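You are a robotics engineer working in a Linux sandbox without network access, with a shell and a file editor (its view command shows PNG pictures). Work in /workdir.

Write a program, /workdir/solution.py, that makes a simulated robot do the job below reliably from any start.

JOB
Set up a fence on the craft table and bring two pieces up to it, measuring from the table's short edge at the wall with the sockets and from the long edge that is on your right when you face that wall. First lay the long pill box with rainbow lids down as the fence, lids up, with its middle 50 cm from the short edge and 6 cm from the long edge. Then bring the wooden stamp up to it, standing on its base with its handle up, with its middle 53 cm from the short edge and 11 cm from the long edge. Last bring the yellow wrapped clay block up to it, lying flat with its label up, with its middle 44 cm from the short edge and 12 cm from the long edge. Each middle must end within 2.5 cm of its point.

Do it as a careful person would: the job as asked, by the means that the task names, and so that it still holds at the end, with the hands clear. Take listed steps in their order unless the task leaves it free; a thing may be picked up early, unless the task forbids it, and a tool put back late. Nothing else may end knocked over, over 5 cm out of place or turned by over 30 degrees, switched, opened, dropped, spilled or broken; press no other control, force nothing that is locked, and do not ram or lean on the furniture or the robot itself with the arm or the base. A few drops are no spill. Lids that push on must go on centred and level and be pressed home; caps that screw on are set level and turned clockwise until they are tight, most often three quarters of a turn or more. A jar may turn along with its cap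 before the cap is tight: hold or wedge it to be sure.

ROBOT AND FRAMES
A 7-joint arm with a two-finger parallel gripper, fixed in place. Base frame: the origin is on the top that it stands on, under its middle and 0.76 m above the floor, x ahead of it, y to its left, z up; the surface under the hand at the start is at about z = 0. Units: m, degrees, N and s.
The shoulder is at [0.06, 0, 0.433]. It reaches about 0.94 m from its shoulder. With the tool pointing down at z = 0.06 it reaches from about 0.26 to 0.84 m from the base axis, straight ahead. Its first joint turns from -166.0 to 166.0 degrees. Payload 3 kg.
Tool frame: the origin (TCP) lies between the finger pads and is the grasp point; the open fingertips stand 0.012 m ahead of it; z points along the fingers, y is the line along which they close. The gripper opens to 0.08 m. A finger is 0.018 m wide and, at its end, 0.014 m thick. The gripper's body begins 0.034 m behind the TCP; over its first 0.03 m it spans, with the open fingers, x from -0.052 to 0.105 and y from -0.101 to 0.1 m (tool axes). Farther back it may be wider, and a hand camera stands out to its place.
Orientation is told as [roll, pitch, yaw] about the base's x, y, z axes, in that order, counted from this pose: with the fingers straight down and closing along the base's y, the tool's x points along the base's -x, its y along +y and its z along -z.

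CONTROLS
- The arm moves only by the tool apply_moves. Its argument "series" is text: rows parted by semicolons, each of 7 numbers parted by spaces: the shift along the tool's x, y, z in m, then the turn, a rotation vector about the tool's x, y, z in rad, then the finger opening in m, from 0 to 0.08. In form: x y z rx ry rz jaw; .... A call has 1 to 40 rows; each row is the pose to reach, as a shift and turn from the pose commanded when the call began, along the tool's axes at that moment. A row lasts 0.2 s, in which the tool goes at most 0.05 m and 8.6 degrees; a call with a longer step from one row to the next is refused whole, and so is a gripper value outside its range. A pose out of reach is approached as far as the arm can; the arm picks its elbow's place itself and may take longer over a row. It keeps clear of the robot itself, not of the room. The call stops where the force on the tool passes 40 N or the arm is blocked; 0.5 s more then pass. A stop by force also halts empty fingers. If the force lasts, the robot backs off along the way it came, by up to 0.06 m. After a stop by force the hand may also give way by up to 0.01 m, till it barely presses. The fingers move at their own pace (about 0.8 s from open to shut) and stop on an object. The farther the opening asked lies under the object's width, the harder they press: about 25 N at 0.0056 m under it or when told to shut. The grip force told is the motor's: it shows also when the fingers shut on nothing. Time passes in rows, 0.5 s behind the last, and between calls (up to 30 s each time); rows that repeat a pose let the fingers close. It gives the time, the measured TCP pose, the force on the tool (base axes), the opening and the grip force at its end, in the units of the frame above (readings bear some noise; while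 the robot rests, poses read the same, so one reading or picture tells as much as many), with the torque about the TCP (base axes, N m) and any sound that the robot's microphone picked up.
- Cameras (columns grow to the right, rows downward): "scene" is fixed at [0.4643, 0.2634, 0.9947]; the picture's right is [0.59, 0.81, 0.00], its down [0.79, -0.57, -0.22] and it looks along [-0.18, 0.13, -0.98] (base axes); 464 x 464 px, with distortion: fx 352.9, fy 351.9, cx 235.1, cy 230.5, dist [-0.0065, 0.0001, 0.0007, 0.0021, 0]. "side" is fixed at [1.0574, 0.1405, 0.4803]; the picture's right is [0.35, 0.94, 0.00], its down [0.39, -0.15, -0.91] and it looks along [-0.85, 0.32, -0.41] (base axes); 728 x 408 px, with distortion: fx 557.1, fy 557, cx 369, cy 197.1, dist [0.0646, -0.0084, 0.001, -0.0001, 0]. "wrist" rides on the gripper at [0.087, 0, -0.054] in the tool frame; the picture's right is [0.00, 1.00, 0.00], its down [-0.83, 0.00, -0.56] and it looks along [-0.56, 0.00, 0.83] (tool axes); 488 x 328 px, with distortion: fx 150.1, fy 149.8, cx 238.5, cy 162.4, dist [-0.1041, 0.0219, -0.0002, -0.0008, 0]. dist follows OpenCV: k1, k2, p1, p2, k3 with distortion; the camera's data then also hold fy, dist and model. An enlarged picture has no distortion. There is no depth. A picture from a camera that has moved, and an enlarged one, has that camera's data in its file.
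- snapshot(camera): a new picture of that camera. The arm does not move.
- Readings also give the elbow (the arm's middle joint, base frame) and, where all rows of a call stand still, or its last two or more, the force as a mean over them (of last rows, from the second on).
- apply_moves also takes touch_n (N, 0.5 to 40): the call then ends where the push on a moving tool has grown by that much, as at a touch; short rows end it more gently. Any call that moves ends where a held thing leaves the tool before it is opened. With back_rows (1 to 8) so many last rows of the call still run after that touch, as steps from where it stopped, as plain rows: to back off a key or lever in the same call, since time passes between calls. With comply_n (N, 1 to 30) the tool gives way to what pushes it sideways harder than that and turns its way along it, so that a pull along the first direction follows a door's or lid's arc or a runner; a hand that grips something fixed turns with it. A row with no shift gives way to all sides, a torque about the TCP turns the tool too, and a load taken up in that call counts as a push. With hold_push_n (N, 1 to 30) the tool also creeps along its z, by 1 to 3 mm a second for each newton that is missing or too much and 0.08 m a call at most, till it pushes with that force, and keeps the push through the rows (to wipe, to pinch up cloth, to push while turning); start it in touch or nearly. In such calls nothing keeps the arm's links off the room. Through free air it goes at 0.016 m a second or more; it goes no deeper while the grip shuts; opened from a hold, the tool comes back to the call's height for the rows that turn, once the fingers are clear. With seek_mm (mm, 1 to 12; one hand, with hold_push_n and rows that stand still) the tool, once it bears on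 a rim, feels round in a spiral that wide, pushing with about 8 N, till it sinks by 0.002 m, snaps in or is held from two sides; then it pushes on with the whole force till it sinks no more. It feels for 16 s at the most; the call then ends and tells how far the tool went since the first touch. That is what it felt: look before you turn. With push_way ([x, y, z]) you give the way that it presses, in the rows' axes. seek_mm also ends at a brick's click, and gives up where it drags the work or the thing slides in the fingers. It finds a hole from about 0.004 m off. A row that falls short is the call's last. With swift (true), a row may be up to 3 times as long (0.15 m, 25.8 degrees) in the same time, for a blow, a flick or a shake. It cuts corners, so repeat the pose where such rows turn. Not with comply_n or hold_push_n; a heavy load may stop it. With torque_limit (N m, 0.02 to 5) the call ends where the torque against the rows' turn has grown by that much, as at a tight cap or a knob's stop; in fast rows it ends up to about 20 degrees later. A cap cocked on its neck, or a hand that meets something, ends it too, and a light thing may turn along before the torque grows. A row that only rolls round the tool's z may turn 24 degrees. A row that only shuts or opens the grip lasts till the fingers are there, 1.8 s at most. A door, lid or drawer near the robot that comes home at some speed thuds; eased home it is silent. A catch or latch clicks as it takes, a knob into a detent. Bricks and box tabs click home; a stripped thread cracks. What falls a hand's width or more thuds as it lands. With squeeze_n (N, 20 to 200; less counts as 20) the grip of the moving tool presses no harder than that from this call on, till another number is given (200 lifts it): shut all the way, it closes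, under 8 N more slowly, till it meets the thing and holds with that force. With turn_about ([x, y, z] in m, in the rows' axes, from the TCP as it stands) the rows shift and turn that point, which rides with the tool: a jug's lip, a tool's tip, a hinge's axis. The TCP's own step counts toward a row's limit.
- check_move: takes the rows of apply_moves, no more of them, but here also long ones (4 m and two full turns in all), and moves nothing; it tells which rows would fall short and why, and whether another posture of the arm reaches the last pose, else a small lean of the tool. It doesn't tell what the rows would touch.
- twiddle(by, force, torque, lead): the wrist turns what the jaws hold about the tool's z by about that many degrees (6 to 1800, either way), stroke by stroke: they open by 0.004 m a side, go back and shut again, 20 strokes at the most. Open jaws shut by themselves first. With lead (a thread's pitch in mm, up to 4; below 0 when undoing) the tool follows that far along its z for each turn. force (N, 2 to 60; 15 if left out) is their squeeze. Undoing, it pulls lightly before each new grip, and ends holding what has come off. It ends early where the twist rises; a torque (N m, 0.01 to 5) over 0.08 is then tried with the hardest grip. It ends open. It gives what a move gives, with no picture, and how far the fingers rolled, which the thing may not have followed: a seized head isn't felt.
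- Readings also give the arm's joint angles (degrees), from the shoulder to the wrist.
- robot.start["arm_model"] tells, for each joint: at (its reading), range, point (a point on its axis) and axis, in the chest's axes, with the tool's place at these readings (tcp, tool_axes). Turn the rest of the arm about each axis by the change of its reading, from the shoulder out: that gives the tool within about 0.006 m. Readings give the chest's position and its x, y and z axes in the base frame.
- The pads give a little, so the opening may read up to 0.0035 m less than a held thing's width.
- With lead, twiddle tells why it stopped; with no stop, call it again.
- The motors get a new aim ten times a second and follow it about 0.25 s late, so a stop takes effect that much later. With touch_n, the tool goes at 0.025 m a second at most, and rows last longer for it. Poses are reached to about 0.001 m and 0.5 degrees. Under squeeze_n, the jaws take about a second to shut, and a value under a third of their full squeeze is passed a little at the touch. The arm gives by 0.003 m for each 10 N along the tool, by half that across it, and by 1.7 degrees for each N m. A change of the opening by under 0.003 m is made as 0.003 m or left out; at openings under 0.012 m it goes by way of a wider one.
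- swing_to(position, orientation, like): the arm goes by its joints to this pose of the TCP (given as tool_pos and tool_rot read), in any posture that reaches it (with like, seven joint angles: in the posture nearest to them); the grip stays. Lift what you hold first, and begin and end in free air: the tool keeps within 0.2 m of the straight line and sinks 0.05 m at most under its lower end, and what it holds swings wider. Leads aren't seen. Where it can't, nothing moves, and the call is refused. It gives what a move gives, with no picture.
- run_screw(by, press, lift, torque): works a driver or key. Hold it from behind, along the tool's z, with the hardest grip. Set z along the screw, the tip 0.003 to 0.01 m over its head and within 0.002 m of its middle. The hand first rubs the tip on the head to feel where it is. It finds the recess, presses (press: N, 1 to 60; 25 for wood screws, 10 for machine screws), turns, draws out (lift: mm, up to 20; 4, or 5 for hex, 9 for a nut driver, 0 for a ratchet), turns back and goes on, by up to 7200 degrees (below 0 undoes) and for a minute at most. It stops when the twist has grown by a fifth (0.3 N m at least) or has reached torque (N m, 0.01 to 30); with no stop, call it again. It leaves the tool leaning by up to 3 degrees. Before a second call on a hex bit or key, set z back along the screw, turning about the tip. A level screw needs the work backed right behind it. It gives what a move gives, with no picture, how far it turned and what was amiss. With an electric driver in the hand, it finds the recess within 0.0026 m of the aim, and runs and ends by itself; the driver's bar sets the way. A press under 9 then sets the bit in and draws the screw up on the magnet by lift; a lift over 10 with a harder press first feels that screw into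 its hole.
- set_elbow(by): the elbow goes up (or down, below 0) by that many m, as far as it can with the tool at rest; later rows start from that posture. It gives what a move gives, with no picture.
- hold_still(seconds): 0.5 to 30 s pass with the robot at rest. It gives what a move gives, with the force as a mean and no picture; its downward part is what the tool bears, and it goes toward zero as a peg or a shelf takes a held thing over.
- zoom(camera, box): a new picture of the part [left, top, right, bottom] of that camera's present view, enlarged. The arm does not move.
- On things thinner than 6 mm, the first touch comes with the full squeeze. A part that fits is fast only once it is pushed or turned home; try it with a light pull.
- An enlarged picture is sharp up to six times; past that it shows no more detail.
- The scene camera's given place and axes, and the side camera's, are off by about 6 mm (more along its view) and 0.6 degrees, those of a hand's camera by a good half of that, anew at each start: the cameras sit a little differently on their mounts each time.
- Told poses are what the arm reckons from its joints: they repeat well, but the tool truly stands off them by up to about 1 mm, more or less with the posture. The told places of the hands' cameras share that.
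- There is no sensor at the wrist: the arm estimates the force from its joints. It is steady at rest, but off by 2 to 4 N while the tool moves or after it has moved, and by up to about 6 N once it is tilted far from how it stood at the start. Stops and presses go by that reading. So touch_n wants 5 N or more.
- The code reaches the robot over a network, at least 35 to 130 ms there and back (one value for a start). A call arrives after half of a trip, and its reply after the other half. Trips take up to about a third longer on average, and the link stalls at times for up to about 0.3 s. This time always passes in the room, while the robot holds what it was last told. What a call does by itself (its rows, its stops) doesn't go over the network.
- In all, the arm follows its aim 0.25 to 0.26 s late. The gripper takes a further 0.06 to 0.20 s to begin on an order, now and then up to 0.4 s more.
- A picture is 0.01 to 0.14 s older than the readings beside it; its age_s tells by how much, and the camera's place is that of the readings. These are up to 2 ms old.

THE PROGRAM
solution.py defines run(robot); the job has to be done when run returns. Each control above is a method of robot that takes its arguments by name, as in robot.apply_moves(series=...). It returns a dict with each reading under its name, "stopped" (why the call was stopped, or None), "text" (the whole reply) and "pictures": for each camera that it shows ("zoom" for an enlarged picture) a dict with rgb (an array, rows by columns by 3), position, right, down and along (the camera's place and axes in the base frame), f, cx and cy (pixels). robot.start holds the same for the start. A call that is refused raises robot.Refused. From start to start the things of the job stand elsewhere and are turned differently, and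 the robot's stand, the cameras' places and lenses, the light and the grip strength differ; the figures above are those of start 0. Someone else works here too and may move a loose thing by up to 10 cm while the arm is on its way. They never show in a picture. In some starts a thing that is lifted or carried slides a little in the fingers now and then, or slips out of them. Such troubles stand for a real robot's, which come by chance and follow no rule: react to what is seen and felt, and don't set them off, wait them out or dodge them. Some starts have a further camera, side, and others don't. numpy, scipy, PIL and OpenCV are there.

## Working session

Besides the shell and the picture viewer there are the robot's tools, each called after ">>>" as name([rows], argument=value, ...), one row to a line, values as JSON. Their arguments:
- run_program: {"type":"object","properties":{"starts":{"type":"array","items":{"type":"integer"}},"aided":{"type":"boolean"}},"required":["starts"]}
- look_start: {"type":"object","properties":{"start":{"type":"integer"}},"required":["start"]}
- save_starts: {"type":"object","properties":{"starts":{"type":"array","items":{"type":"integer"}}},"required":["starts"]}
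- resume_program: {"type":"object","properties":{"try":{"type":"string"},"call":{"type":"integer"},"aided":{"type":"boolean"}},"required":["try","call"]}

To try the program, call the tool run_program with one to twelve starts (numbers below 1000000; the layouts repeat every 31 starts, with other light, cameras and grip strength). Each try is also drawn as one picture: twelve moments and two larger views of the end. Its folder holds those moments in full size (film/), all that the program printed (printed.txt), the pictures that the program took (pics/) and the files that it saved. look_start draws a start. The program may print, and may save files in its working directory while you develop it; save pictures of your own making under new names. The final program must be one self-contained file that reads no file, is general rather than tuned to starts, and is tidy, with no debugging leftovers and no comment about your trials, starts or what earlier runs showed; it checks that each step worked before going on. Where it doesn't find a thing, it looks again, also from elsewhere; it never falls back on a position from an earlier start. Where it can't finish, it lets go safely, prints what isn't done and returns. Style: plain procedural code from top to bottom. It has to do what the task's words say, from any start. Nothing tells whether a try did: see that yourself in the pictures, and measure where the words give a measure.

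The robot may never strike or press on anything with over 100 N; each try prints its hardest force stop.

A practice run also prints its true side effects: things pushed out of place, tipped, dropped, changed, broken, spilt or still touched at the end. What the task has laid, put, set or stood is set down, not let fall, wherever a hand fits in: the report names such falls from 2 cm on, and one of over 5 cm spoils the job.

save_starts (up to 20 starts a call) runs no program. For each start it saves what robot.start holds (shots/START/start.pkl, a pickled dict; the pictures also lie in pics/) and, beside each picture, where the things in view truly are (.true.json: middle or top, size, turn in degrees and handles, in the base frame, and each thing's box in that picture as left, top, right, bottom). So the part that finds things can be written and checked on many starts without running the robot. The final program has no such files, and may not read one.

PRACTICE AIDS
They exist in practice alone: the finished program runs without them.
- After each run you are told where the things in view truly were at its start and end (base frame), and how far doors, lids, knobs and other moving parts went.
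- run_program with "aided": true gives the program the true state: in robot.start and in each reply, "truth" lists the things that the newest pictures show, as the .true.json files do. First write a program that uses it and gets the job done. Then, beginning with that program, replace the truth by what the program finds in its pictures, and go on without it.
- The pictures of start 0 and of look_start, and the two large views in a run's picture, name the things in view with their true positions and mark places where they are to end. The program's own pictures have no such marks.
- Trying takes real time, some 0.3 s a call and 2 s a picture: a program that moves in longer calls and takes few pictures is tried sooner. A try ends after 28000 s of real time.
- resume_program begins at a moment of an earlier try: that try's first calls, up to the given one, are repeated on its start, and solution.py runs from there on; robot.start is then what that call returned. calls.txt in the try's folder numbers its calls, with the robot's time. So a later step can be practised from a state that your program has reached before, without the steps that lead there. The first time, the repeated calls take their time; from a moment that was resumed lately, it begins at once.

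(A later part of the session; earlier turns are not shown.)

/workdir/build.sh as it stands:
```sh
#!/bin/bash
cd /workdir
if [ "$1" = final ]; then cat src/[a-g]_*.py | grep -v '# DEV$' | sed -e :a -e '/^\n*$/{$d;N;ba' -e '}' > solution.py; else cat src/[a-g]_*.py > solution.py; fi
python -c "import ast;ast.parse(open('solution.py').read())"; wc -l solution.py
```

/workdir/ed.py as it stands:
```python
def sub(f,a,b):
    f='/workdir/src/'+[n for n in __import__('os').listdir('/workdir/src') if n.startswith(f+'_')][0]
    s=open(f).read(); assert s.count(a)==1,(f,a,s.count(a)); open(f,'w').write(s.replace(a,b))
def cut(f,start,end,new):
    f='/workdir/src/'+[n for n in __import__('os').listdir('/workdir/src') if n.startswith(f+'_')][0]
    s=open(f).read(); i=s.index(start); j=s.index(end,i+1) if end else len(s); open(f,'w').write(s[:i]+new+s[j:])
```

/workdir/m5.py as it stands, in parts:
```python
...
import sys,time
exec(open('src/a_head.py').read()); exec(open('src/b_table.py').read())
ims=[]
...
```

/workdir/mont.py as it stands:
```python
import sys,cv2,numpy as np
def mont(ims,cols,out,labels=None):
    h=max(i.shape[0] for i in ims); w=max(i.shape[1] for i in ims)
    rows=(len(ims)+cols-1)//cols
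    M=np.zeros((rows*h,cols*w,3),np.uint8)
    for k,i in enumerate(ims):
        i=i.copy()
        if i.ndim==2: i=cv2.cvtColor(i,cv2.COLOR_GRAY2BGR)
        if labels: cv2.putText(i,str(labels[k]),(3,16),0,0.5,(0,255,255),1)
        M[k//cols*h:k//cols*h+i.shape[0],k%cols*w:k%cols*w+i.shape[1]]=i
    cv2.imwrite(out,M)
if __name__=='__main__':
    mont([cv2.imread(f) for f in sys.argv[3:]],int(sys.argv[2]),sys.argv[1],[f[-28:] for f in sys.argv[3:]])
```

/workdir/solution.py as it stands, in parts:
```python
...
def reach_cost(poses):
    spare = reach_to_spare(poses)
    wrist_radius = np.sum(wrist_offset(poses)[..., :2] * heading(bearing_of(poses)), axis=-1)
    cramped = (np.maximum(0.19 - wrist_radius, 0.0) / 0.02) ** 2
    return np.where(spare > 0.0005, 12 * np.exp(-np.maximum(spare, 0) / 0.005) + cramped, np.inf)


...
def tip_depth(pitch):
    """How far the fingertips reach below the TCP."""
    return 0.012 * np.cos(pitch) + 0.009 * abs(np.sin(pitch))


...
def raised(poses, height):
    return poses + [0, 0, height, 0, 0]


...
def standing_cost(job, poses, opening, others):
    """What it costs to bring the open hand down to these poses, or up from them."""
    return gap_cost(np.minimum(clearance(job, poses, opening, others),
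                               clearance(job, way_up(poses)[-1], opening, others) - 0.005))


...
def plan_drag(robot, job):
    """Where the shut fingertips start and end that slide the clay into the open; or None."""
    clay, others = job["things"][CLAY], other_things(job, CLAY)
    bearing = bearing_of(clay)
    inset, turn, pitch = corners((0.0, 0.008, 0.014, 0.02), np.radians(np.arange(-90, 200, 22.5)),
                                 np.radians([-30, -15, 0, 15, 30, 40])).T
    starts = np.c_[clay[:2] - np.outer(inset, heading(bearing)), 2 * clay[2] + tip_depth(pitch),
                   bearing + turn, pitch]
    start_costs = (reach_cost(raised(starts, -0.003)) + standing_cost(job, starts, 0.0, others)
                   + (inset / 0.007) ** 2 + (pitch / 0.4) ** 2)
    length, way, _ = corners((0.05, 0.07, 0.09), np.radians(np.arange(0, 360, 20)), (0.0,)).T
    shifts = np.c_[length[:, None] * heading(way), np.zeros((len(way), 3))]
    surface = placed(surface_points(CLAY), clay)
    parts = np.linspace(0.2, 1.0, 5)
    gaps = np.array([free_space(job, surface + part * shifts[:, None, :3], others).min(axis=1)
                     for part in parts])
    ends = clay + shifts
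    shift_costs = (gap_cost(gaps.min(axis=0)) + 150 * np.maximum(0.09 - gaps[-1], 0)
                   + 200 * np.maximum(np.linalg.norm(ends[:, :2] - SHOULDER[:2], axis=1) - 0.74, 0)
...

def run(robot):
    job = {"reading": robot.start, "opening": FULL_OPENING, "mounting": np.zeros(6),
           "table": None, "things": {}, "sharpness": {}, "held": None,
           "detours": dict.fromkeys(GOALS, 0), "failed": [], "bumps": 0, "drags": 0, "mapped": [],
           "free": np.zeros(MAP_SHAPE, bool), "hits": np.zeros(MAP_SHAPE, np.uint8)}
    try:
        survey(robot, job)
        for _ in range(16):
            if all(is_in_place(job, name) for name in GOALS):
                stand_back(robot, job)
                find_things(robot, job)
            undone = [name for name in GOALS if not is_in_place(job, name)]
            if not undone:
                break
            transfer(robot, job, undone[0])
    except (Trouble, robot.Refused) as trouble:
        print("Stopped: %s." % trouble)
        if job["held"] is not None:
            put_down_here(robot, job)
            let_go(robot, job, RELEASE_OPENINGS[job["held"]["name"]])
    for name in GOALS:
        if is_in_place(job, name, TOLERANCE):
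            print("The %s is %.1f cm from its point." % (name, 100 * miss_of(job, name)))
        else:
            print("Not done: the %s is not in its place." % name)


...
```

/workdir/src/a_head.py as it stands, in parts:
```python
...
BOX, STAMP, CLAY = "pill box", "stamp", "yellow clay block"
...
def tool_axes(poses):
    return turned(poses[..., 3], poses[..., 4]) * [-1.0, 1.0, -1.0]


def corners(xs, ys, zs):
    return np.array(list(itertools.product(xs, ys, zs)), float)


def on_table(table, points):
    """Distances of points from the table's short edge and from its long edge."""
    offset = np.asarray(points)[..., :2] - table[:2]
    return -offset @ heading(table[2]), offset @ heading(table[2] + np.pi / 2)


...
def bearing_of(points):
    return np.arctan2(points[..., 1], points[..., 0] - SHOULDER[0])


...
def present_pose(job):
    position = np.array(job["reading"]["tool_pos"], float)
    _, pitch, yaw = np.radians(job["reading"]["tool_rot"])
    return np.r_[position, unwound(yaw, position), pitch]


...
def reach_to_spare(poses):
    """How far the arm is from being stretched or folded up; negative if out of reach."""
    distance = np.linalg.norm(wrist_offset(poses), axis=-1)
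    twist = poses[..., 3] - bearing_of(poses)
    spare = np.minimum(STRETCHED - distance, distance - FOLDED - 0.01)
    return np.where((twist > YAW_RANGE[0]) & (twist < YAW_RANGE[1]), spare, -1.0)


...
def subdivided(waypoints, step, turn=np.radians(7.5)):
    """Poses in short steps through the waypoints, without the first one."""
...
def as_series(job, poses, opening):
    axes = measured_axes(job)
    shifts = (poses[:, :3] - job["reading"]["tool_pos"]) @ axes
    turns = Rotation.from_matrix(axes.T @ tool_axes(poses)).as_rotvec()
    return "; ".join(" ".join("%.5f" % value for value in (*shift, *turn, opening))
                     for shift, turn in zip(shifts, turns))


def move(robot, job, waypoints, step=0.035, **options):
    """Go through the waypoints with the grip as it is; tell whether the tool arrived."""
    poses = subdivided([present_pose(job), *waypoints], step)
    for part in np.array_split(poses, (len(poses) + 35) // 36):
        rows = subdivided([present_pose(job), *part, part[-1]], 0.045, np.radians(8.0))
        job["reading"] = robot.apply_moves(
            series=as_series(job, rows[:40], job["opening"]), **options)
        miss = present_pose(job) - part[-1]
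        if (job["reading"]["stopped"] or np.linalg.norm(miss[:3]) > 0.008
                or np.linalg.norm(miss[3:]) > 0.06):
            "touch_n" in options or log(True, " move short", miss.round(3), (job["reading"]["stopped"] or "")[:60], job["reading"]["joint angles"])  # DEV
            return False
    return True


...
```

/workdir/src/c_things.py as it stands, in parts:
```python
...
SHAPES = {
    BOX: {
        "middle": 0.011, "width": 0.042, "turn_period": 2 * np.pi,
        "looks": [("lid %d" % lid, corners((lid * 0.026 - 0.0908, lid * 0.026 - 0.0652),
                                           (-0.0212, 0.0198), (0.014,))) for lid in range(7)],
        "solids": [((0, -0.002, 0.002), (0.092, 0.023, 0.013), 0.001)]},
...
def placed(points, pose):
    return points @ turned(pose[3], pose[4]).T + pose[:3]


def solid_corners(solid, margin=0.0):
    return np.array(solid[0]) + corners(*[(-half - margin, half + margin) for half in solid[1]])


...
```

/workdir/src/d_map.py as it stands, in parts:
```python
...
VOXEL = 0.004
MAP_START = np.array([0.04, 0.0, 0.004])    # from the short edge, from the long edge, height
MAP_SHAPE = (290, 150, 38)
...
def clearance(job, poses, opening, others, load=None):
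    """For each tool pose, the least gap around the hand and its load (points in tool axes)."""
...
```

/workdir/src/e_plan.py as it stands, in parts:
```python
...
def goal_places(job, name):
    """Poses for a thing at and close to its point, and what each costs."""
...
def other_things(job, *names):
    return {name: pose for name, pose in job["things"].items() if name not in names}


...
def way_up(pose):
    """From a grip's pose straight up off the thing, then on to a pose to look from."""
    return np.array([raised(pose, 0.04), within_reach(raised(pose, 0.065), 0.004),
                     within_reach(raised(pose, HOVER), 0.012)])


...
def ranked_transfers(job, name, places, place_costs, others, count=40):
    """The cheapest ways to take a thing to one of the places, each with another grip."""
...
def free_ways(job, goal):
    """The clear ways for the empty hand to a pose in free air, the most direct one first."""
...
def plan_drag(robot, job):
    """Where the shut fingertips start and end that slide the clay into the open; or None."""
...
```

>>> run_program(starts=[1,6])

```text
start 1: the program ran to its end; ended at 190 s after 118 calls; force stops 0; side effects: none; picture: runs/011_start1/film.png
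truly, at the start (base frame, m): pill box middle [0.392, 0.085, 0.011], turned 0.0 degrees; craft table top [0.45, 0.24, 0.0], turned 0.0 degrees; rubber stamp middle [0.657, 0.12, 0.039], turned 90.0 degrees; wrapped clay block middle [0.895, 0.226, 0.008], turned -48.0 degrees; sunday lid middle [0.47, 0.084, 0.024], turned to -0.0 degrees (shut 0.0, open 125.0); saturday lid middle [0.444, 0.084, 0.024], turned to -0.0 degrees (shut 0.0, open 125.0); friday lid middle [0.418, 0.084, 0.024], turned to -0.0 degrees (shut 0.0, open 125.0); thursday lid middle [0.392, 0.084, 0.024], turned to -0.0 degrees (shut 0.0, open 125.0); wednesday lid middle [0.366, 0.084, 0.024], turned to -0.0 degrees (shut 0.0, open 125.0); wrapped clay block middle [0.465, 0.18, 0.008], turned 0.0 degrees; tuesday lid middle [0.34, 0.084, 0.024], turned to -0.0 degrees (shut 0.0, open 125.0); monday lid middle [0.314, 0.084, 0.024], turned to -0.0 degrees (shut 0.0, open 125.0); glass eye middle [0.72, 0.217, 0.006], turned 0.0 degrees; glass eye middle [0.711, 0.237, 0.006], turned 80.0 degrees; glass eye middle [0.767, 0.212, 0.006], turned 40.0 degrees; finished eye tray middle [0.74, 0.255, 0.005], turned 0.0 degrees
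truly, at the end (base frame, m): pill box middle [0.798, -0.073, 0.011], turned 0.0 degrees; craft table top [0.45, 0.24, 0.0], turned 0.0 degrees; rubber stamp middle [0.764, -0.019, 0.039], turned 1.0 degrees; wrapped clay block middle [0.895, 0.226, 0.008], turned -48.0 degrees; dial middle [0.88, 0.31, 0.048], turned to 0.0 degrees (shut 0.0, open 355.0); glass eye middle [0.767, 0.212, 0.006], turned 40.0 degrees; glass eye middle [0.765, 0.243, 0.006], turned 120.0 degrees; kitchen timer middle [0.88, 0.31, 0.017], turned 0.0 degrees; glass eye middle [0.752, 0.267, 0.006], turned -160.0 degrees; finished eye tray middle [0.74, 0.255, 0.005], turned 0.0 degrees; glass eye middle [0.72, 0.217, 0.006], turned 0.0 degrees; glass eye middle [0.757, 0.3, 0.006], turned -80.0 degrees; glass eye middle [0.711, 0.237, 0.006], turned 80.0 degrees; glass eye middle [0.722, 0.272, 0.006], turned 160.0 degrees; glass eye middle [0.728, 0.294, 0.006], turned -120.0 degrees; mixer cup middle [1.07, 0.225, 0.063], slid to -0.0 (shut 0.0, open 0.004)
truly, parts that move: sunday lid turns from 0 (shut) to 125 (open) degrees: -0 at the start, -0 to -0 on the way, -0 at the end; saturday lid turns from 0 (shut) to 125 (open) degrees: -0 at the start, -0 to -0 on the way, -0 at the end; friday lid turns from 0 (shut) to 125 (open) degrees: -0 at the start, -0 to -0 on the way, -0 at the end; thursday lid turns from 0 (shut) to 125 (open) degrees: -0 at the start, -0 to -0 on the way, -0 at the end; wednesday lid turns from 0 (shut) to 125 (open) degrees: -0 at the start, -0 to -0 on the way, -0 at the end; tuesday lid turns from 0 (shut) to 125 (open) degrees: -0 at the start, -0 to -0 on the way, -0 at the end; monday lid turns from 0 (shut) to 125 (open) degrees: -0 at the start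, -0 to -0 on the way, -0 at the end; dial turns from 0 (shut) to 355 (open) degrees: 0 at the start, 0 to 0 on the way, 0 at the end
 move short [-0.102  0.016  0.     0.001  0.005] stopped in row 18: the held thing left the tool; the command [-27.9, 58.3, 23.1, 96.9, -38.1, 33.2, 17.9]
 carried False 0.0 [ 0.696 -0.057  0.04   0.002  0.005]
The pill box did not stay in the fingers all the way.
 after pill b [0.6226 0.0838] [2. 0.] t 75.3
 move short [-0.042  0.058  0.006  0.623  0.   ] stopped in row 8: the held thing left the tool; the commande [-23.7, 56.5, 29.9, 94.0, -39.8, 40.6, -9.5]
 carried False 0.0 [0.724 0.039 0.09  0.623 0.   ]
The stamp did not stay in the fingers all the way.
 after stamp [0.5745 0.1663] [144.   0.] t 133.7
yellow clay block NO PLAN
yellow clay block NO PLAN
Stopped: no safe way was found to move the yellow clay block.
The pill box is 0.4 cm from its point.
The stamp is 0.2 cm from its point.
Not done: the yellow clay block is not in its place.

start 6: the program ran to its end; ended at 98 s after 121 calls; force stops 0; side effects: none; picture: runs/011_start6/film.png
truly, at the start (base frame, m): pill box middle [0.429, -0.313, 0.011], turned -45.0 degrees; craft table top [0.276, -0.007, 0.0], turned -45.0 degrees; rubber stamp middle [0.504, -0.617, 0.039], turned 45.0 degrees; wrapped clay block middle [0.633, -0.589, 0.008], turned -36.0 degrees; glass eye middle [0.491, -0.176, 0.006], turned 115.0 degrees; glass eye middle [0.511, -0.166, 0.006], turned -165.0 degrees; glass eye middle [0.458, -0.194, 0.006], turned 35.0 degrees; clay offcut middle [0.538, -0.092, 0.002], turned -25.0 degrees; glass eye middle [0.535, -0.181, 0.006], turned -125.0 degrees; glass eye middle [0.508, -0.202, 0.006], turned 155.0 degrees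; finished eye tray middle [0.491, -0.202, 0.005], turned -45.0 degrees; glass eye middle [0.45, -0.214, 0.006], turned -45.0 degrees; clay offcut middle [0.568, -0.095, 0.002], turned 45.0 degrees; glass eye middle [0.5, -0.228, 0.006], turned 75.0 degrees; wrapped clay block middle [0.355, -0.171, 0.008], turned -45.0 degrees; glass eye middle [0.48, -0.25, 0.006], turned -5.0 degrees
truly, at the end (base frame, m): pill box middle [0.302, -0.476, 0.011], turned -45.0 degrees; craft table top [0.276, -0.007, 0.0], turned -45.0 degrees; rubber stamp middle [0.504, -0.617, 0.039], turned 45.0 degrees; wrapped clay block middle [0.633, -0.589, 0.008], turned -36.0 degrees; friday lid middle [0.319, -0.495, 0.024], turned to -0.0 degrees (shut 0.0, open 125.0); saturday lid middle [0.338, -0.513, 0.024], turned to -0.0 degrees (shut 0.0, open 125.0); thursday lid middle [0.301, -0.476, 0.024], turned to -0.0 degrees (shut 0.0, open 125.0); sunday lid middle [0.356, -0.532, 0.024], turned to -0.0 degrees (shut 0.0, open 125.0); wednesday lid middle [0.283, -0.458, 0.024], turned to -0.0 degrees (shut 0.0, open 125.0); tuesday lid middle [0.264, -0.439, 0.024], turned to -0.0 degrees (shut 0.0, open 125.0); monday lid middle [0.246, -0.421, 0.024], turned to -0.0 degrees (shut 0.0, open 125.0); glass eye middle [0.48, -0.25, 0.006], turned -5.0 degrees; glass eye middle [0.45, -0.214, 0.006], turned -45.0 degrees; glass eye middle [0.5, -0.228, 0.006], turned 75.0 degrees; wrapped clay block middle [0.355, -0.171, 0.008], turned -45.0 degrees; mixer switch middle [0.656, -0.5, 0.021], turned to -12.0 degrees (shut -12.0, open 12.0)
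truly, parts that move: thirty second key slides from 0 (shut) to 2 (open) mm: -0 at the start, -0 to -0 on the way, -0 at the end; dial turns from 0 (shut) to 355 (open) degrees: 0 at the start, 0 to 0 on the way, 0 at the end; sixty second key slides from 0 (shut) to 2 (open) mm: -0 at the start, -0 to -0 on the way, -0 at the end; tuesday lid turns from 0 (shut) to 125 (open) degrees: -0 at the start, -0 to -0 on the way, -0 at the end; wednesday lid turns from 0 (shut) to 125 (open) degrees: -0 at the start, -0 to -0 on the way, -0 at the end; monday lid turns from 0 (shut) to 125 (open) degrees: -0 at the start, -0 to -0 on the way, -0 at the end; thursday lid turns from 0 (shut) to 125 (open) degrees: -0 at the start, -0 to -0 on the way, -0 at the end; friday lid turns from 0 (shut) to 125 (open) degrees: -0 at the start, -0 to -0 on the way, -0 at the end
stamp NO PLAN
 no travel [ 0.52 -0.6   0.2  -2.25  0.  ] [-84.4, 36.1, 20.0, 121.8, -27.2, 26.2, -178.3]
 no travel [ 0.49 -0.6   0.2  -0.95 -0.25] [-84.4, 36.1, 20.0, 121.8, -27.2, 26.2, -178.3]
 no travel [ 0.49 -0.63  0.2   0.45  0.  ] [-84.4, 36.1, 20.0, 121.8, -27.2, 26.2, -178.3]
 no travel [ 0.51 -0.64  0.2   2.05  0.2 ] [-84.4, 36.1, 20.0, 121.8, -27.2, 26.2, -178.3]
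stamp NO PLAN
Stopped: no safe way was found to move the stamp.
The pill box is 0.4 cm from its point.
Not done: the stamp is not in its place.
Not done: the yellow clay block is not in its place.
```

```bash
cd /workdir; cat > off.py <<'E'
from dev import *
import sys,time
for f in sorted(glob.glob('src/[a-g]_*.py')): exec(open(f).read())
def log(loud,*w): print(*w)
def arm_can_follow(*a): return True
def load(run,n=-1):
    j=pickle.load(open(sorted(glob.glob(f'runs/{run}/job*.pkl'))[n],'rb'))
    F=np.unpackbits(j.pop('filled'))[:np.prod(MAP_SHAPE)].reshape(MAP_SHAPE)>0
    j.update(clutter=(ndimage.distance_transform_edt(~F)*VOXEL-VOXEL/2).astype('f4'),failed=[],opening=.066,drags=0)
    return j
def hmap(j,k=3):
    H=(j['clutter']<0).sum(2)*.004
    im=cv2.applyColorMap(np.clip(H/.1*255,0,255).astype('u1').T,cv2.COLORMAP_JET); im[H.T==0]=40
    im=cv2.resize(im,None,fx=k,fy=k,interpolation=0)
    for n,p in j['things'].items():
        P=placed(solid_corners(SHAPES[n]['solids'][0]),p); uv=(np.c_[on_table(j['table'],P)]-MAP_START[:2])/VOXEL*k+k/2
        cv2.polylines(im,[cv2.convexHull(uv.round().astype('i4'))],True,(255,255,255))
    return im
E
python - <<'E'
from off import *
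j=load('011_start6'); a=hmap(j)
pl,c=goal_places(j,STAMP); P=ranked_transfers(j,STAMP,pl,c,other_things(j,STAMP))
for p in P[:4]: print(round(p['cost'],1),np.degrees(p['grip']).round(),len(free_ways(j,way_up(p['pick'])[-1])),clearance(j,way_up(p['pick']),.07,j['things']).round(3))
print(present_pose(j),clearance(j,present_pose(j)[None],.066,j['things']))
j=load('011_start1'); b=hmap(j)
print(plan_drag(None,j))
mont([a[:,:650],b[:,:650]],2,'viz/a.png')
E
```

```text
4.2 [180.   0.   0.] 4 [0.02 0.02 0.02]
4.5 [158.   0.  -8.] 10 [0.027 0.039 0.028]
4.5 [202.   0.  -8.] 10 [0.027 0.041 0.03 ]
4.5 [202.   0.   0.] 3 [0.021 0.021 0.016]
[ 3.21700000e-01 -4.95000000e-01  1.23400000e-01  2.35619449e+00
  1.74532925e-03] [0.08574043]
None
```

View /workdir/viz/a.png

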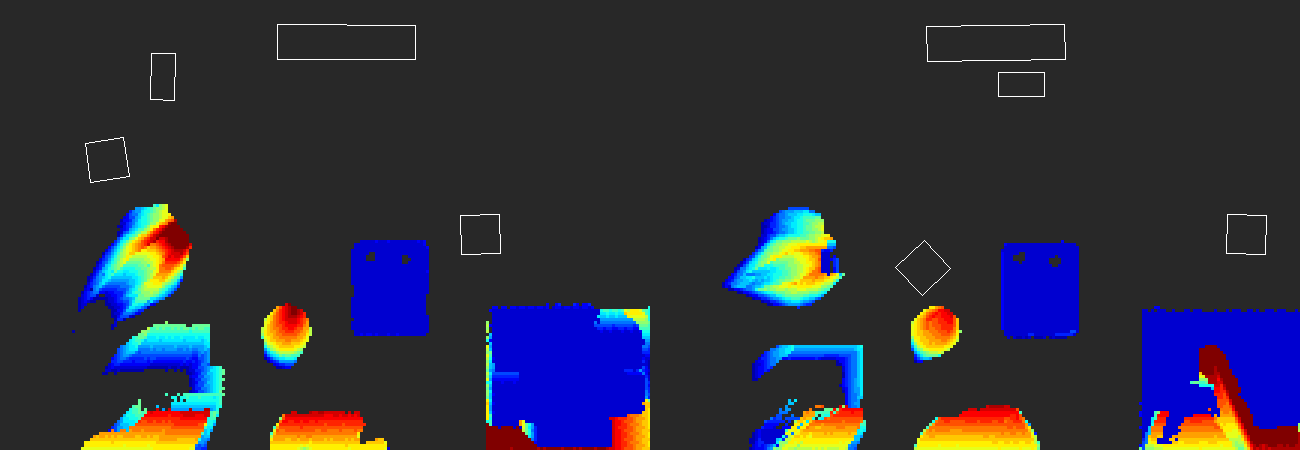

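```bash
cd /workdir; python - <<'E'
from ed import *
cut('e','''    bearing = bearing_of(clay)
    inset''','''    length, way, _ =''','''    spots = np.linspace(-0.019, 0.019, 5)
    starts = np.array([[*spot, 0.0, bearing_of(clay) + turn, pitch]
                       for spot in placed(corners(spots, spots, (0.0,)), clay)[:, :2]
                       for turn in np.radians(np.arange(-90, 200, 15))
                       for pitch in np.radians([-35, -30, -15, 0, 15, 30, 40])])
    starts[:, 2] = 2 * clay[2] + tip_depth(starts[:, 4])
    start_costs = (reach_cost(raised(starts, -0.002)) + (starts[:, 4] / 0.4) ** 2
                   + (np.linalg.norm(starts[:, :2] - clay[:2], axis=1) / 0.01) ** 2)
    usable = np.isfinite(start_costs)
    if not usable.any():
        return None
    starts = starts[usable]
    start_costs = start_costs[usable] + standing_cost(job, starts, 0.0, others)
''')
E
python - <<'E'
from off import *
j=load('011_start1'); t=time.time()
r=plan_drag(None,j); print(r,time.time()-t)
if r: print(reach_to_spare(np.array(r)),clearance(j,np.array(r),0,other_things(j,CLAY)))
E
grep -n zoom runs/011_start6/calls.txt | tail -2; tail -3 runs/011_start6/calls.txt
./build.sh; python - <<'E'
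from off import *
j=load('011_start6')
pl,c=goal_places(j,STAMP); P=ranked_transfers(j,STAMP,pl,c,other_things(j,STAMP))
W=[[w.tolist() for w in [*free_ways(j,way_up(p['pick'])[-1])[0],*way_up(p['pick'])[1::-1],p['pick']]] for p in P[:2]]
open('solution.py','w').write(open('src/a_head.py').read()+f'''
def run(robot):
    job = {{"reading": robot.hold_still(seconds=0.5), "opening": 0.066}}
    print(job["reading"]["text"][-330:])
    for w in {W}:
        poses = subdivided([present_pose(job), *np.array(w)], 0.04, 0.3)
        print(len(poses),present_pose(job).round(2),np.round(w,2)[0], robot.check_move(series=as_series(job, poses[:40], 0.07))["text"][:500])
''')
E
```

```text
drag c34 [0.422 0.349] [0.467 0.271] [210.  40.]
(array([0.87586775, 0.21985231, 0.02997762, 3.66718735, 0.6981317 ]), array([0.83086775, 0.14191002, 0.02997762, 3.66718735, 0.6981317 ])) 1.2273402214050293
[0.0063403 0.0600998] [0.01849087 0.02802467]
40:40 63.5 s zoom
51:51 80.3 s zoom
119 97.5 s check_move
120 97.6 s check_move
121 97.8 s check_move
1416 solution.py
```

>>> resume_program(try="011_start6", call=51)

```text
start 6: the program ran to its end; ended at 82 s after 3 calls; force stops 0; side effects: none; picture: runs/012_start6/film.png
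truly, at the start (base frame, m): pill box middle [0.429, -0.313, 0.011], turned -45.0 degrees; craft table top [0.276, -0.007, 0.0], turned -45.0 degrees; rubber stamp middle [0.504, -0.617, 0.039], turned 45.0 degrees; wrapped clay block middle [0.633, -0.589, 0.008], turned -36.0 degrees; glass eye middle [0.491, -0.176, 0.006], turned 115.0 degrees; glass eye middle [0.511, -0.166, 0.006], turned -165.0 degrees; glass eye middle [0.458, -0.194, 0.006], turned 35.0 degrees; clay offcut middle [0.538, -0.092, 0.002], turned -25.0 degrees; glass eye middle [0.535, -0.181, 0.006], turned -125.0 degrees; glass eye middle [0.508, -0.202, 0.006], turned 155.0 degrees; finished eye tray middle [0.491, -0.202, 0.005], turned -45.0 degrees; glass eye middle [0.45, -0.214, 0.006], turned -45.0 degrees; clay offcut middle [0.568, -0.095, 0.002], turned 45.0 degrees; glass eye middle [0.5, -0.228, 0.006], turned 75.0 degrees; wrapped clay block middle [0.355, -0.171, 0.008], turned -45.0 degrees; glass eye middle [0.48, -0.25, 0.006], turned -5.0 degrees
truly, at the end (base frame, m): pill box middle [0.302, -0.476, 0.011], turned -45.0 degrees; craft table top [0.276, -0.007, 0.0], turned -45.0 degrees; rubber stamp middle [0.504, -0.617, 0.039], turned 45.0 degrees; wrapped clay block middle [0.633, -0.589, 0.008], turned -36.0 degrees; friday lid middle [0.319, -0.495, 0.024], turned to -0.0 degrees (shut 0.0, open 125.0); saturday lid middle [0.338, -0.513, 0.024], turned to -0.0 degrees (shut 0.0, open 125.0); thursday lid middle [0.301, -0.476, 0.024], turned to -0.0 degrees (shut 0.0, open 125.0); sunday lid middle [0.356, -0.532, 0.024], turned to -0.0 degrees (shut 0.0, open 125.0); wednesday lid middle [0.283, -0.458, 0.024], turned to -0.0 degrees (shut 0.0, open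 125.0); tuesday lid middle [0.264, -0.439, 0.024], turned to -0.0 degrees (shut 0.0, open 125.0); monday lid middle [0.246, -0.421, 0.024], turned to -0.0 degrees (shut 0.0, open 125.0); glass eye middle [0.48, -0.25, 0.006], turned -5.0 degrees; glass eye middle [0.45, -0.214, 0.006], turned -45.0 degrees; glass eye middle [0.5, -0.228, 0.006], turned 75.0 degrees; wrapped clay block middle [0.355, -0.171, 0.008], turned -45.0 degrees; mixer switch middle [0.656, -0.5, 0.021], turned to -12.0 degrees (shut -12.0, open 12.0)
truly, parts that move: thirty second key slides from 0 (shut) to 2 (open) mm: -0 at the start, -0 to -0 on the way, -0 at the end; dial turns from 0 (shut) to 355 (open) degrees: 0 at the start, 0 to 0 on the way, 0 at the end; sixty second key slides from 0 (shut) to 2 (open) mm: -0 at the start, -0 to -0 on the way, -0 at the end; tuesday lid turns from 0 (shut) to 125 (open) degrees: -0 at the start, -0 to -0 on the way, -0 at the end; wednesday lid turns from 0 (shut) to 125 (open) degrees: -0 at the start, -0 to -0 on the way, -0 at the end; monday lid turns from 0 (shut) to 125 (open) degrees: -0 at the start, -0 to -0 on the way, -0 at the end; thursday lid turns from 0 (shut) to 125 (open) degrees: -0 at the start, -0 to -0 on the way, -0 at the end; friday lid turns from 0 (shut) to 125 (open) degrees: -0 at the start, -0 to -0 on the way, -0 at the end
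0, 0.0, 135.0]
force: [-0.1, 1.8, -0.2]
mean force: [-0.15, 1.8, -0.15]
torque: [-0.3, -0.04, -0.07]
width: 0.0657
grasp_force: 0.1
joint angles: [-84.4, 36.2, 20.0, 121.8, -27.2, 26.2, -178.3]
elbow: [0.112, -0.245, 0.642]
chest position: [-0.0002, -0.0001, 0.4329]
chest axes: [[1.0, 0.0, 0.0], [0.0, 1.0, 0.0], [0.0, 0.0, 1.0]]
16 [ 0.32 -0.5   0.12  2.36  0.  ] [ 0.5  -0.62  0.17 -0.8   0.  ] would fall short: row 11, 12, 13, 14, 15, 16 (row 11: joint 7 at its end (1 is at the shoulder); short by 0.008 m and 133.0 degrees; another posture of the arm reaches the last pose)
17 [ 0.32 -0.5   0.12  2.36  0.  ] [ 0.5  -0.62  0.17 -1.19 -0.14] would fall short: row 11, 12, 13, 14, 15, 16, 17 (row 11: joint 7 at its end (1 is at the shoulder); short by 0.007 m and 124.0 degrees; another posture of the arm reaches the last pose)
```

```bash
cd /workdir; python - <<'E'
from ed import *
sub('a','''    turns = Rotation.from_matrix(axes.T @ tool_axes(poses)).as_rotvec()
''','''    turns = Rotation.from_matrix(axes.T @ tool_axes(poses)).as_rotvec()
    for row in range(1, len(turns)):
        if np.linalg.norm(turns[row] - turns[row - 1]) > np.pi:     # past half a turn
            turns[row] *= 1 - 2 * np.pi / np.linalg.norm(turns[row])
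''')
sub('a','''(len(poses) + 35) // 36):
        rows = subdivided([present_pose(job), *part, part[-1]], 0.045, np.radians(8.0))
''','''(len(poses) + 35) // 36):
        rows = subdivided([present_pose(job), *part, part[-1]], 0.045, np.radians(8.0))
''')
E
./build.sh
```

```text
1419 solution.py
```

>>> run_program(starts=[1,6])

```text
start 1: the program ran to its end; ended at 207 s after 115 calls; force stops 0; side effects: none; picture: runs/013_start1/film.png
truly, at the start (base frame, m): pill box middle [0.392, 0.085, 0.011], turned 0.0 degrees; craft table top [0.45, 0.24, 0.0], turned 0.0 degrees; rubber stamp middle [0.657, 0.12, 0.039], turned 90.0 degrees; wrapped clay block middle [0.895, 0.226, 0.008], turned -48.0 degrees; sunday lid middle [0.47, 0.084, 0.024], turned to -0.0 degrees (shut 0.0, open 125.0); saturday lid middle [0.444, 0.084, 0.024], turned to -0.0 degrees (shut 0.0, open 125.0); friday lid middle [0.418, 0.084, 0.024], turned to -0.0 degrees (shut 0.0, open 125.0); thursday lid middle [0.392, 0.084, 0.024], turned to -0.0 degrees (shut 0.0, open 125.0); wednesday lid middle [0.366, 0.084, 0.024], turned to -0.0 degrees (shut 0.0, open 125.0); wrapped clay block middle [0.465, 0.18, 0.008], turned 0.0 degrees; tuesday lid middle [0.34, 0.084, 0.024], turned to -0.0 degrees (shut 0.0, open 125.0); monday lid middle [0.314, 0.084, 0.024], turned to -0.0 degrees (shut 0.0, open 125.0); glass eye middle [0.72, 0.217, 0.006], turned 0.0 degrees; glass eye middle [0.711, 0.237, 0.006], turned 80.0 degrees; glass eye middle [0.767, 0.212, 0.006], turned 40.0 degrees; finished eye tray middle [0.74, 0.255, 0.005], turned 0.0 degrees
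truly, at the end (base frame, m): pill box middle [0.798, -0.073, 0.011], turned 0.0 degrees; craft table top [0.45, 0.24, 0.0], turned 0.0 degrees; rubber stamp middle [0.763, -0.019, 0.039], turned 0.0 degrees; wrapped clay block middle [0.858, 0.001, 0.008], turned -104.0 degrees; tuesday lid middle [0.746, -0.073, 0.024], turned to -0.0 degrees (shut 0.0, open 125.0); wednesday lid middle [0.772, -0.073, 0.024], turned to -0.0 degrees (shut 0.0, open 125.0); monday lid middle [0.72, -0.073, 0.024], turned to -0.0 degrees (shut 0.0, open 125.0); thursday lid middle [0.798, -0.073, 0.024], turned to -0.0 degrees (shut 0.0, open 125.0); friday lid middle [0.824, -0.073, 0.024], turned to -0.0 degrees (shut 0.0, open 125.0); saturday lid middle [0.85, -0.073, 0.024], turned to -0.0 degrees (shut 0.0, open 125.0); sunday lid middle [0.876, -0.074, 0.024], turned to -0.0 degrees (shut 0.0, open 125.0); glass eye middle [0.767, 0.212, 0.006], turned 40.0 degrees; glass eye middle [0.72, 0.217, 0.006], turned 0.0 degrees; glass eye middle [0.711, 0.237, 0.006], turned 80.0 degrees; glass eye middle [0.765, 0.243, 0.006], turned 120.0 degrees; finished eye tray middle [0.74, 0.255, 0.005], turned 0.0 degrees
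truly, parts that move: sunday lid turns from 0 (shut) to 125 (open) degrees: -0 at the start, -0 to -0 on the way, -0 at the end; saturday lid turns from 0 (shut) to 125 (open) degrees: -0 at the start, -0 to -0 on the way, -0 at the end; friday lid turns from 0 (shut) to 125 (open) degrees: -0 at the start, -0 to -0 on the way, -0 at the end; thursday lid turns from 0 (shut) to 125 (open) degrees: -0 at the start, -0 to -0 on the way, -0 at the end; wednesday lid turns from 0 (shut) to 125 (open) degrees: -0 at the start, -0 to -0 on the way, -0 at the end; tuesday lid turns from 0 (shut) to 125 (open) degrees: -0 at the start, -0 to -0 on the way, -0 at the end; monday lid turns from 0 (shut) to 125 (open) degrees: -0 at the start, -0 to -0 on the way, -0 at the end; dial turns from 0 (shut) to 355 (open) degrees: 0 at the start, 0 to 0 on the way, 0 at the end
yellow clay block NO PLAN
yellow clay block NO PLAN
drag c34 [0.422 0.35 ] [0.467 0.272] [210.  40.]
 dragged [0.0, -0.7, 3.3] 0.00512237819539341
The yellow clay block is no longer where it was.
yellow F c14 from 0.447 0.275 off-0.010 pit-15 yaw 42>-15 op 0.08 to 0.440 0.129 lift 0.025 2
The pill box is 0.3 cm from its point.
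The stamp is 0.2 cm from its point.
The yellow clay block is 1.0 cm from its point.

start 6: the program ran to its end; ended at 198 s after 105 calls; force stops 0; side effects: none; picture: runs/013_start6/film.png
truly, at the start (base frame, m): pill box middle [0.429, -0.313, 0.011], turned -45.0 degrees; craft table top [0.276, -0.007, 0.0], turned -45.0 degrees; rubber stamp middle [0.504, -0.617, 0.039], turned 45.0 degrees; wrapped clay block middle [0.633, -0.589, 0.008], turned -36.0 degrees; glass eye middle [0.491, -0.176, 0.006], turned 115.0 degrees; glass eye middle [0.511, -0.166, 0.006], turned -165.0 degrees; glass eye middle [0.458, -0.194, 0.006], turned 35.0 degrees; clay offcut middle [0.538, -0.092, 0.002], turned -25.0 degrees; glass eye middle [0.535, -0.181, 0.006], turned -125.0 degrees; glass eye middle [0.508, -0.202, 0.006], turned 155.0 degrees; finished eye tray middle [0.491, -0.202, 0.005], turned -45.0 degrees; glass eye middle [0.45, -0.214, 0.006], turned -45.0 degrees; clay offcut middle [0.568, -0.095, 0.002], turned 45.0 degrees; glass eye middle [0.5, -0.228, 0.006], turned 75.0 degrees; wrapped clay block middle [0.355, -0.171, 0.008], turned -45.0 degrees; glass eye middle [0.48, -0.25, 0.006], turned -5.0 degrees
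truly, at the end (base frame, m): pill box middle [0.299, -0.474, 0.011], turned -44.0 degrees; craft table top [0.276, -0.007, 0.0], turned -45.0 degrees; rubber stamp middle [0.317, -0.412, 0.039], turned -46.0 degrees; wrapped clay block middle [0.39, -0.47, 0.008], turned -60.0 degrees; tuesday lid middle [0.261, -0.438, 0.024], turned to -0.0 degrees (shut 0.0, open 125.0); wednesday lid middle [0.28, -0.456, 0.024], turned to -0.0 degrees (shut 0.0, open 125.0); monday lid middle [0.243, -0.42, 0.024], turned to -0.0 degrees (shut 0.0, open 125.0); thursday lid middle [0.299, -0.475, 0.024], turned to -0.0 degrees (shut 0.0, open 125.0); friday lid middle [0.317, -0.493, 0.024], turned to -0.0 degrees (shut 0.0, open 125.0); saturday lid middle [0.336, -0.511, 0.024], turned to -0.0 degrees (shut 0.0, open 125.0); sunday lid middle [0.354, -0.529, 0.024], turned to -0.0 degrees (shut 0.0, open 125.0); glass eye middle [0.48, -0.25, 0.006], turned -5.0 degrees; wrapped clay block middle [0.355, -0.171, 0.008], turned -45.0 degrees; glass eye middle [0.45, -0.214, 0.006], turned -45.0 degrees; glass eye middle [0.458, -0.194, 0.006], turned 35.0 degrees; glass eye middle [0.5, -0.228, 0.006], turned 75.0 degrees
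truly, parts that move: thirty second key slides from 0 (shut) to 2 (open) mm: -0 at the start, -0 to -0 on the way, -0 at the end; dial turns from 0 (shut) to 355 (open) degrees: 0 at the start, 0 to 0 on the way, 0 at the end; sixty second key slides from 0 (shut) to 2 (open) mm: -0 at the start, -0 to -0 on the way, -0 at the end; tuesday lid turns from 0 (shut) to 125 (open) degrees: -0 at the start, -0 to -0 on the way, -0 at the end; wednesday lid turns from 0 (shut) to 125 (open) degrees: -0 at the start, -0 to -0 on the way, -0 at the end; monday lid turns from 0 (shut) to 125 (open) degrees: -0 at the start, -0 to -0 on the way, -0 at the end; thursday lid turns from 0 (shut) to 125 (open) degrees: -0 at the start, -0 to -0 on the way, -0 at the end; friday lid turns from 0 (shut) to 125 (open) degrees: -0 at the start, -0 to -0 on the way, -0 at the end
yellow clay block NO PLAN
 no travel [ 0.61 -0.54  0.2  -2.1   0.  ] [-35.7, 20.6, -19.8, 139.0, 17.7, 22.6, 64.1]
 no travel [ 0.62 -0.58  0.2  -0.8  -0.25] [-35.7, 20.6, -19.8, 139.0, 17.7, 22.6, 64.1]
 no travel [ 0.58 -0.56  0.2   0.6   0.  ] [-35.7, 20.6, -19.8, 139.0, 17.7, 22.6, 64.1]
 no travel [ 0.62 -0.58  0.2   2.2   0.2 ] [-35.7, 20.6, -19.8, 139.0, 17.7, 22.6, 64.1]
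yellow clay block NO PLAN
drag c14 [0.181 0.202] [0.244 0.139] [-16. -30.]
 dragged [3.2, 0.9, 5.5] 0.004407695154586739
The yellow clay block is no longer where it was.
The pill box is 0.3 cm from its point.
The stamp is 0.6 cm from its point.
The yellow clay block is 0.5 cm from its point.
```

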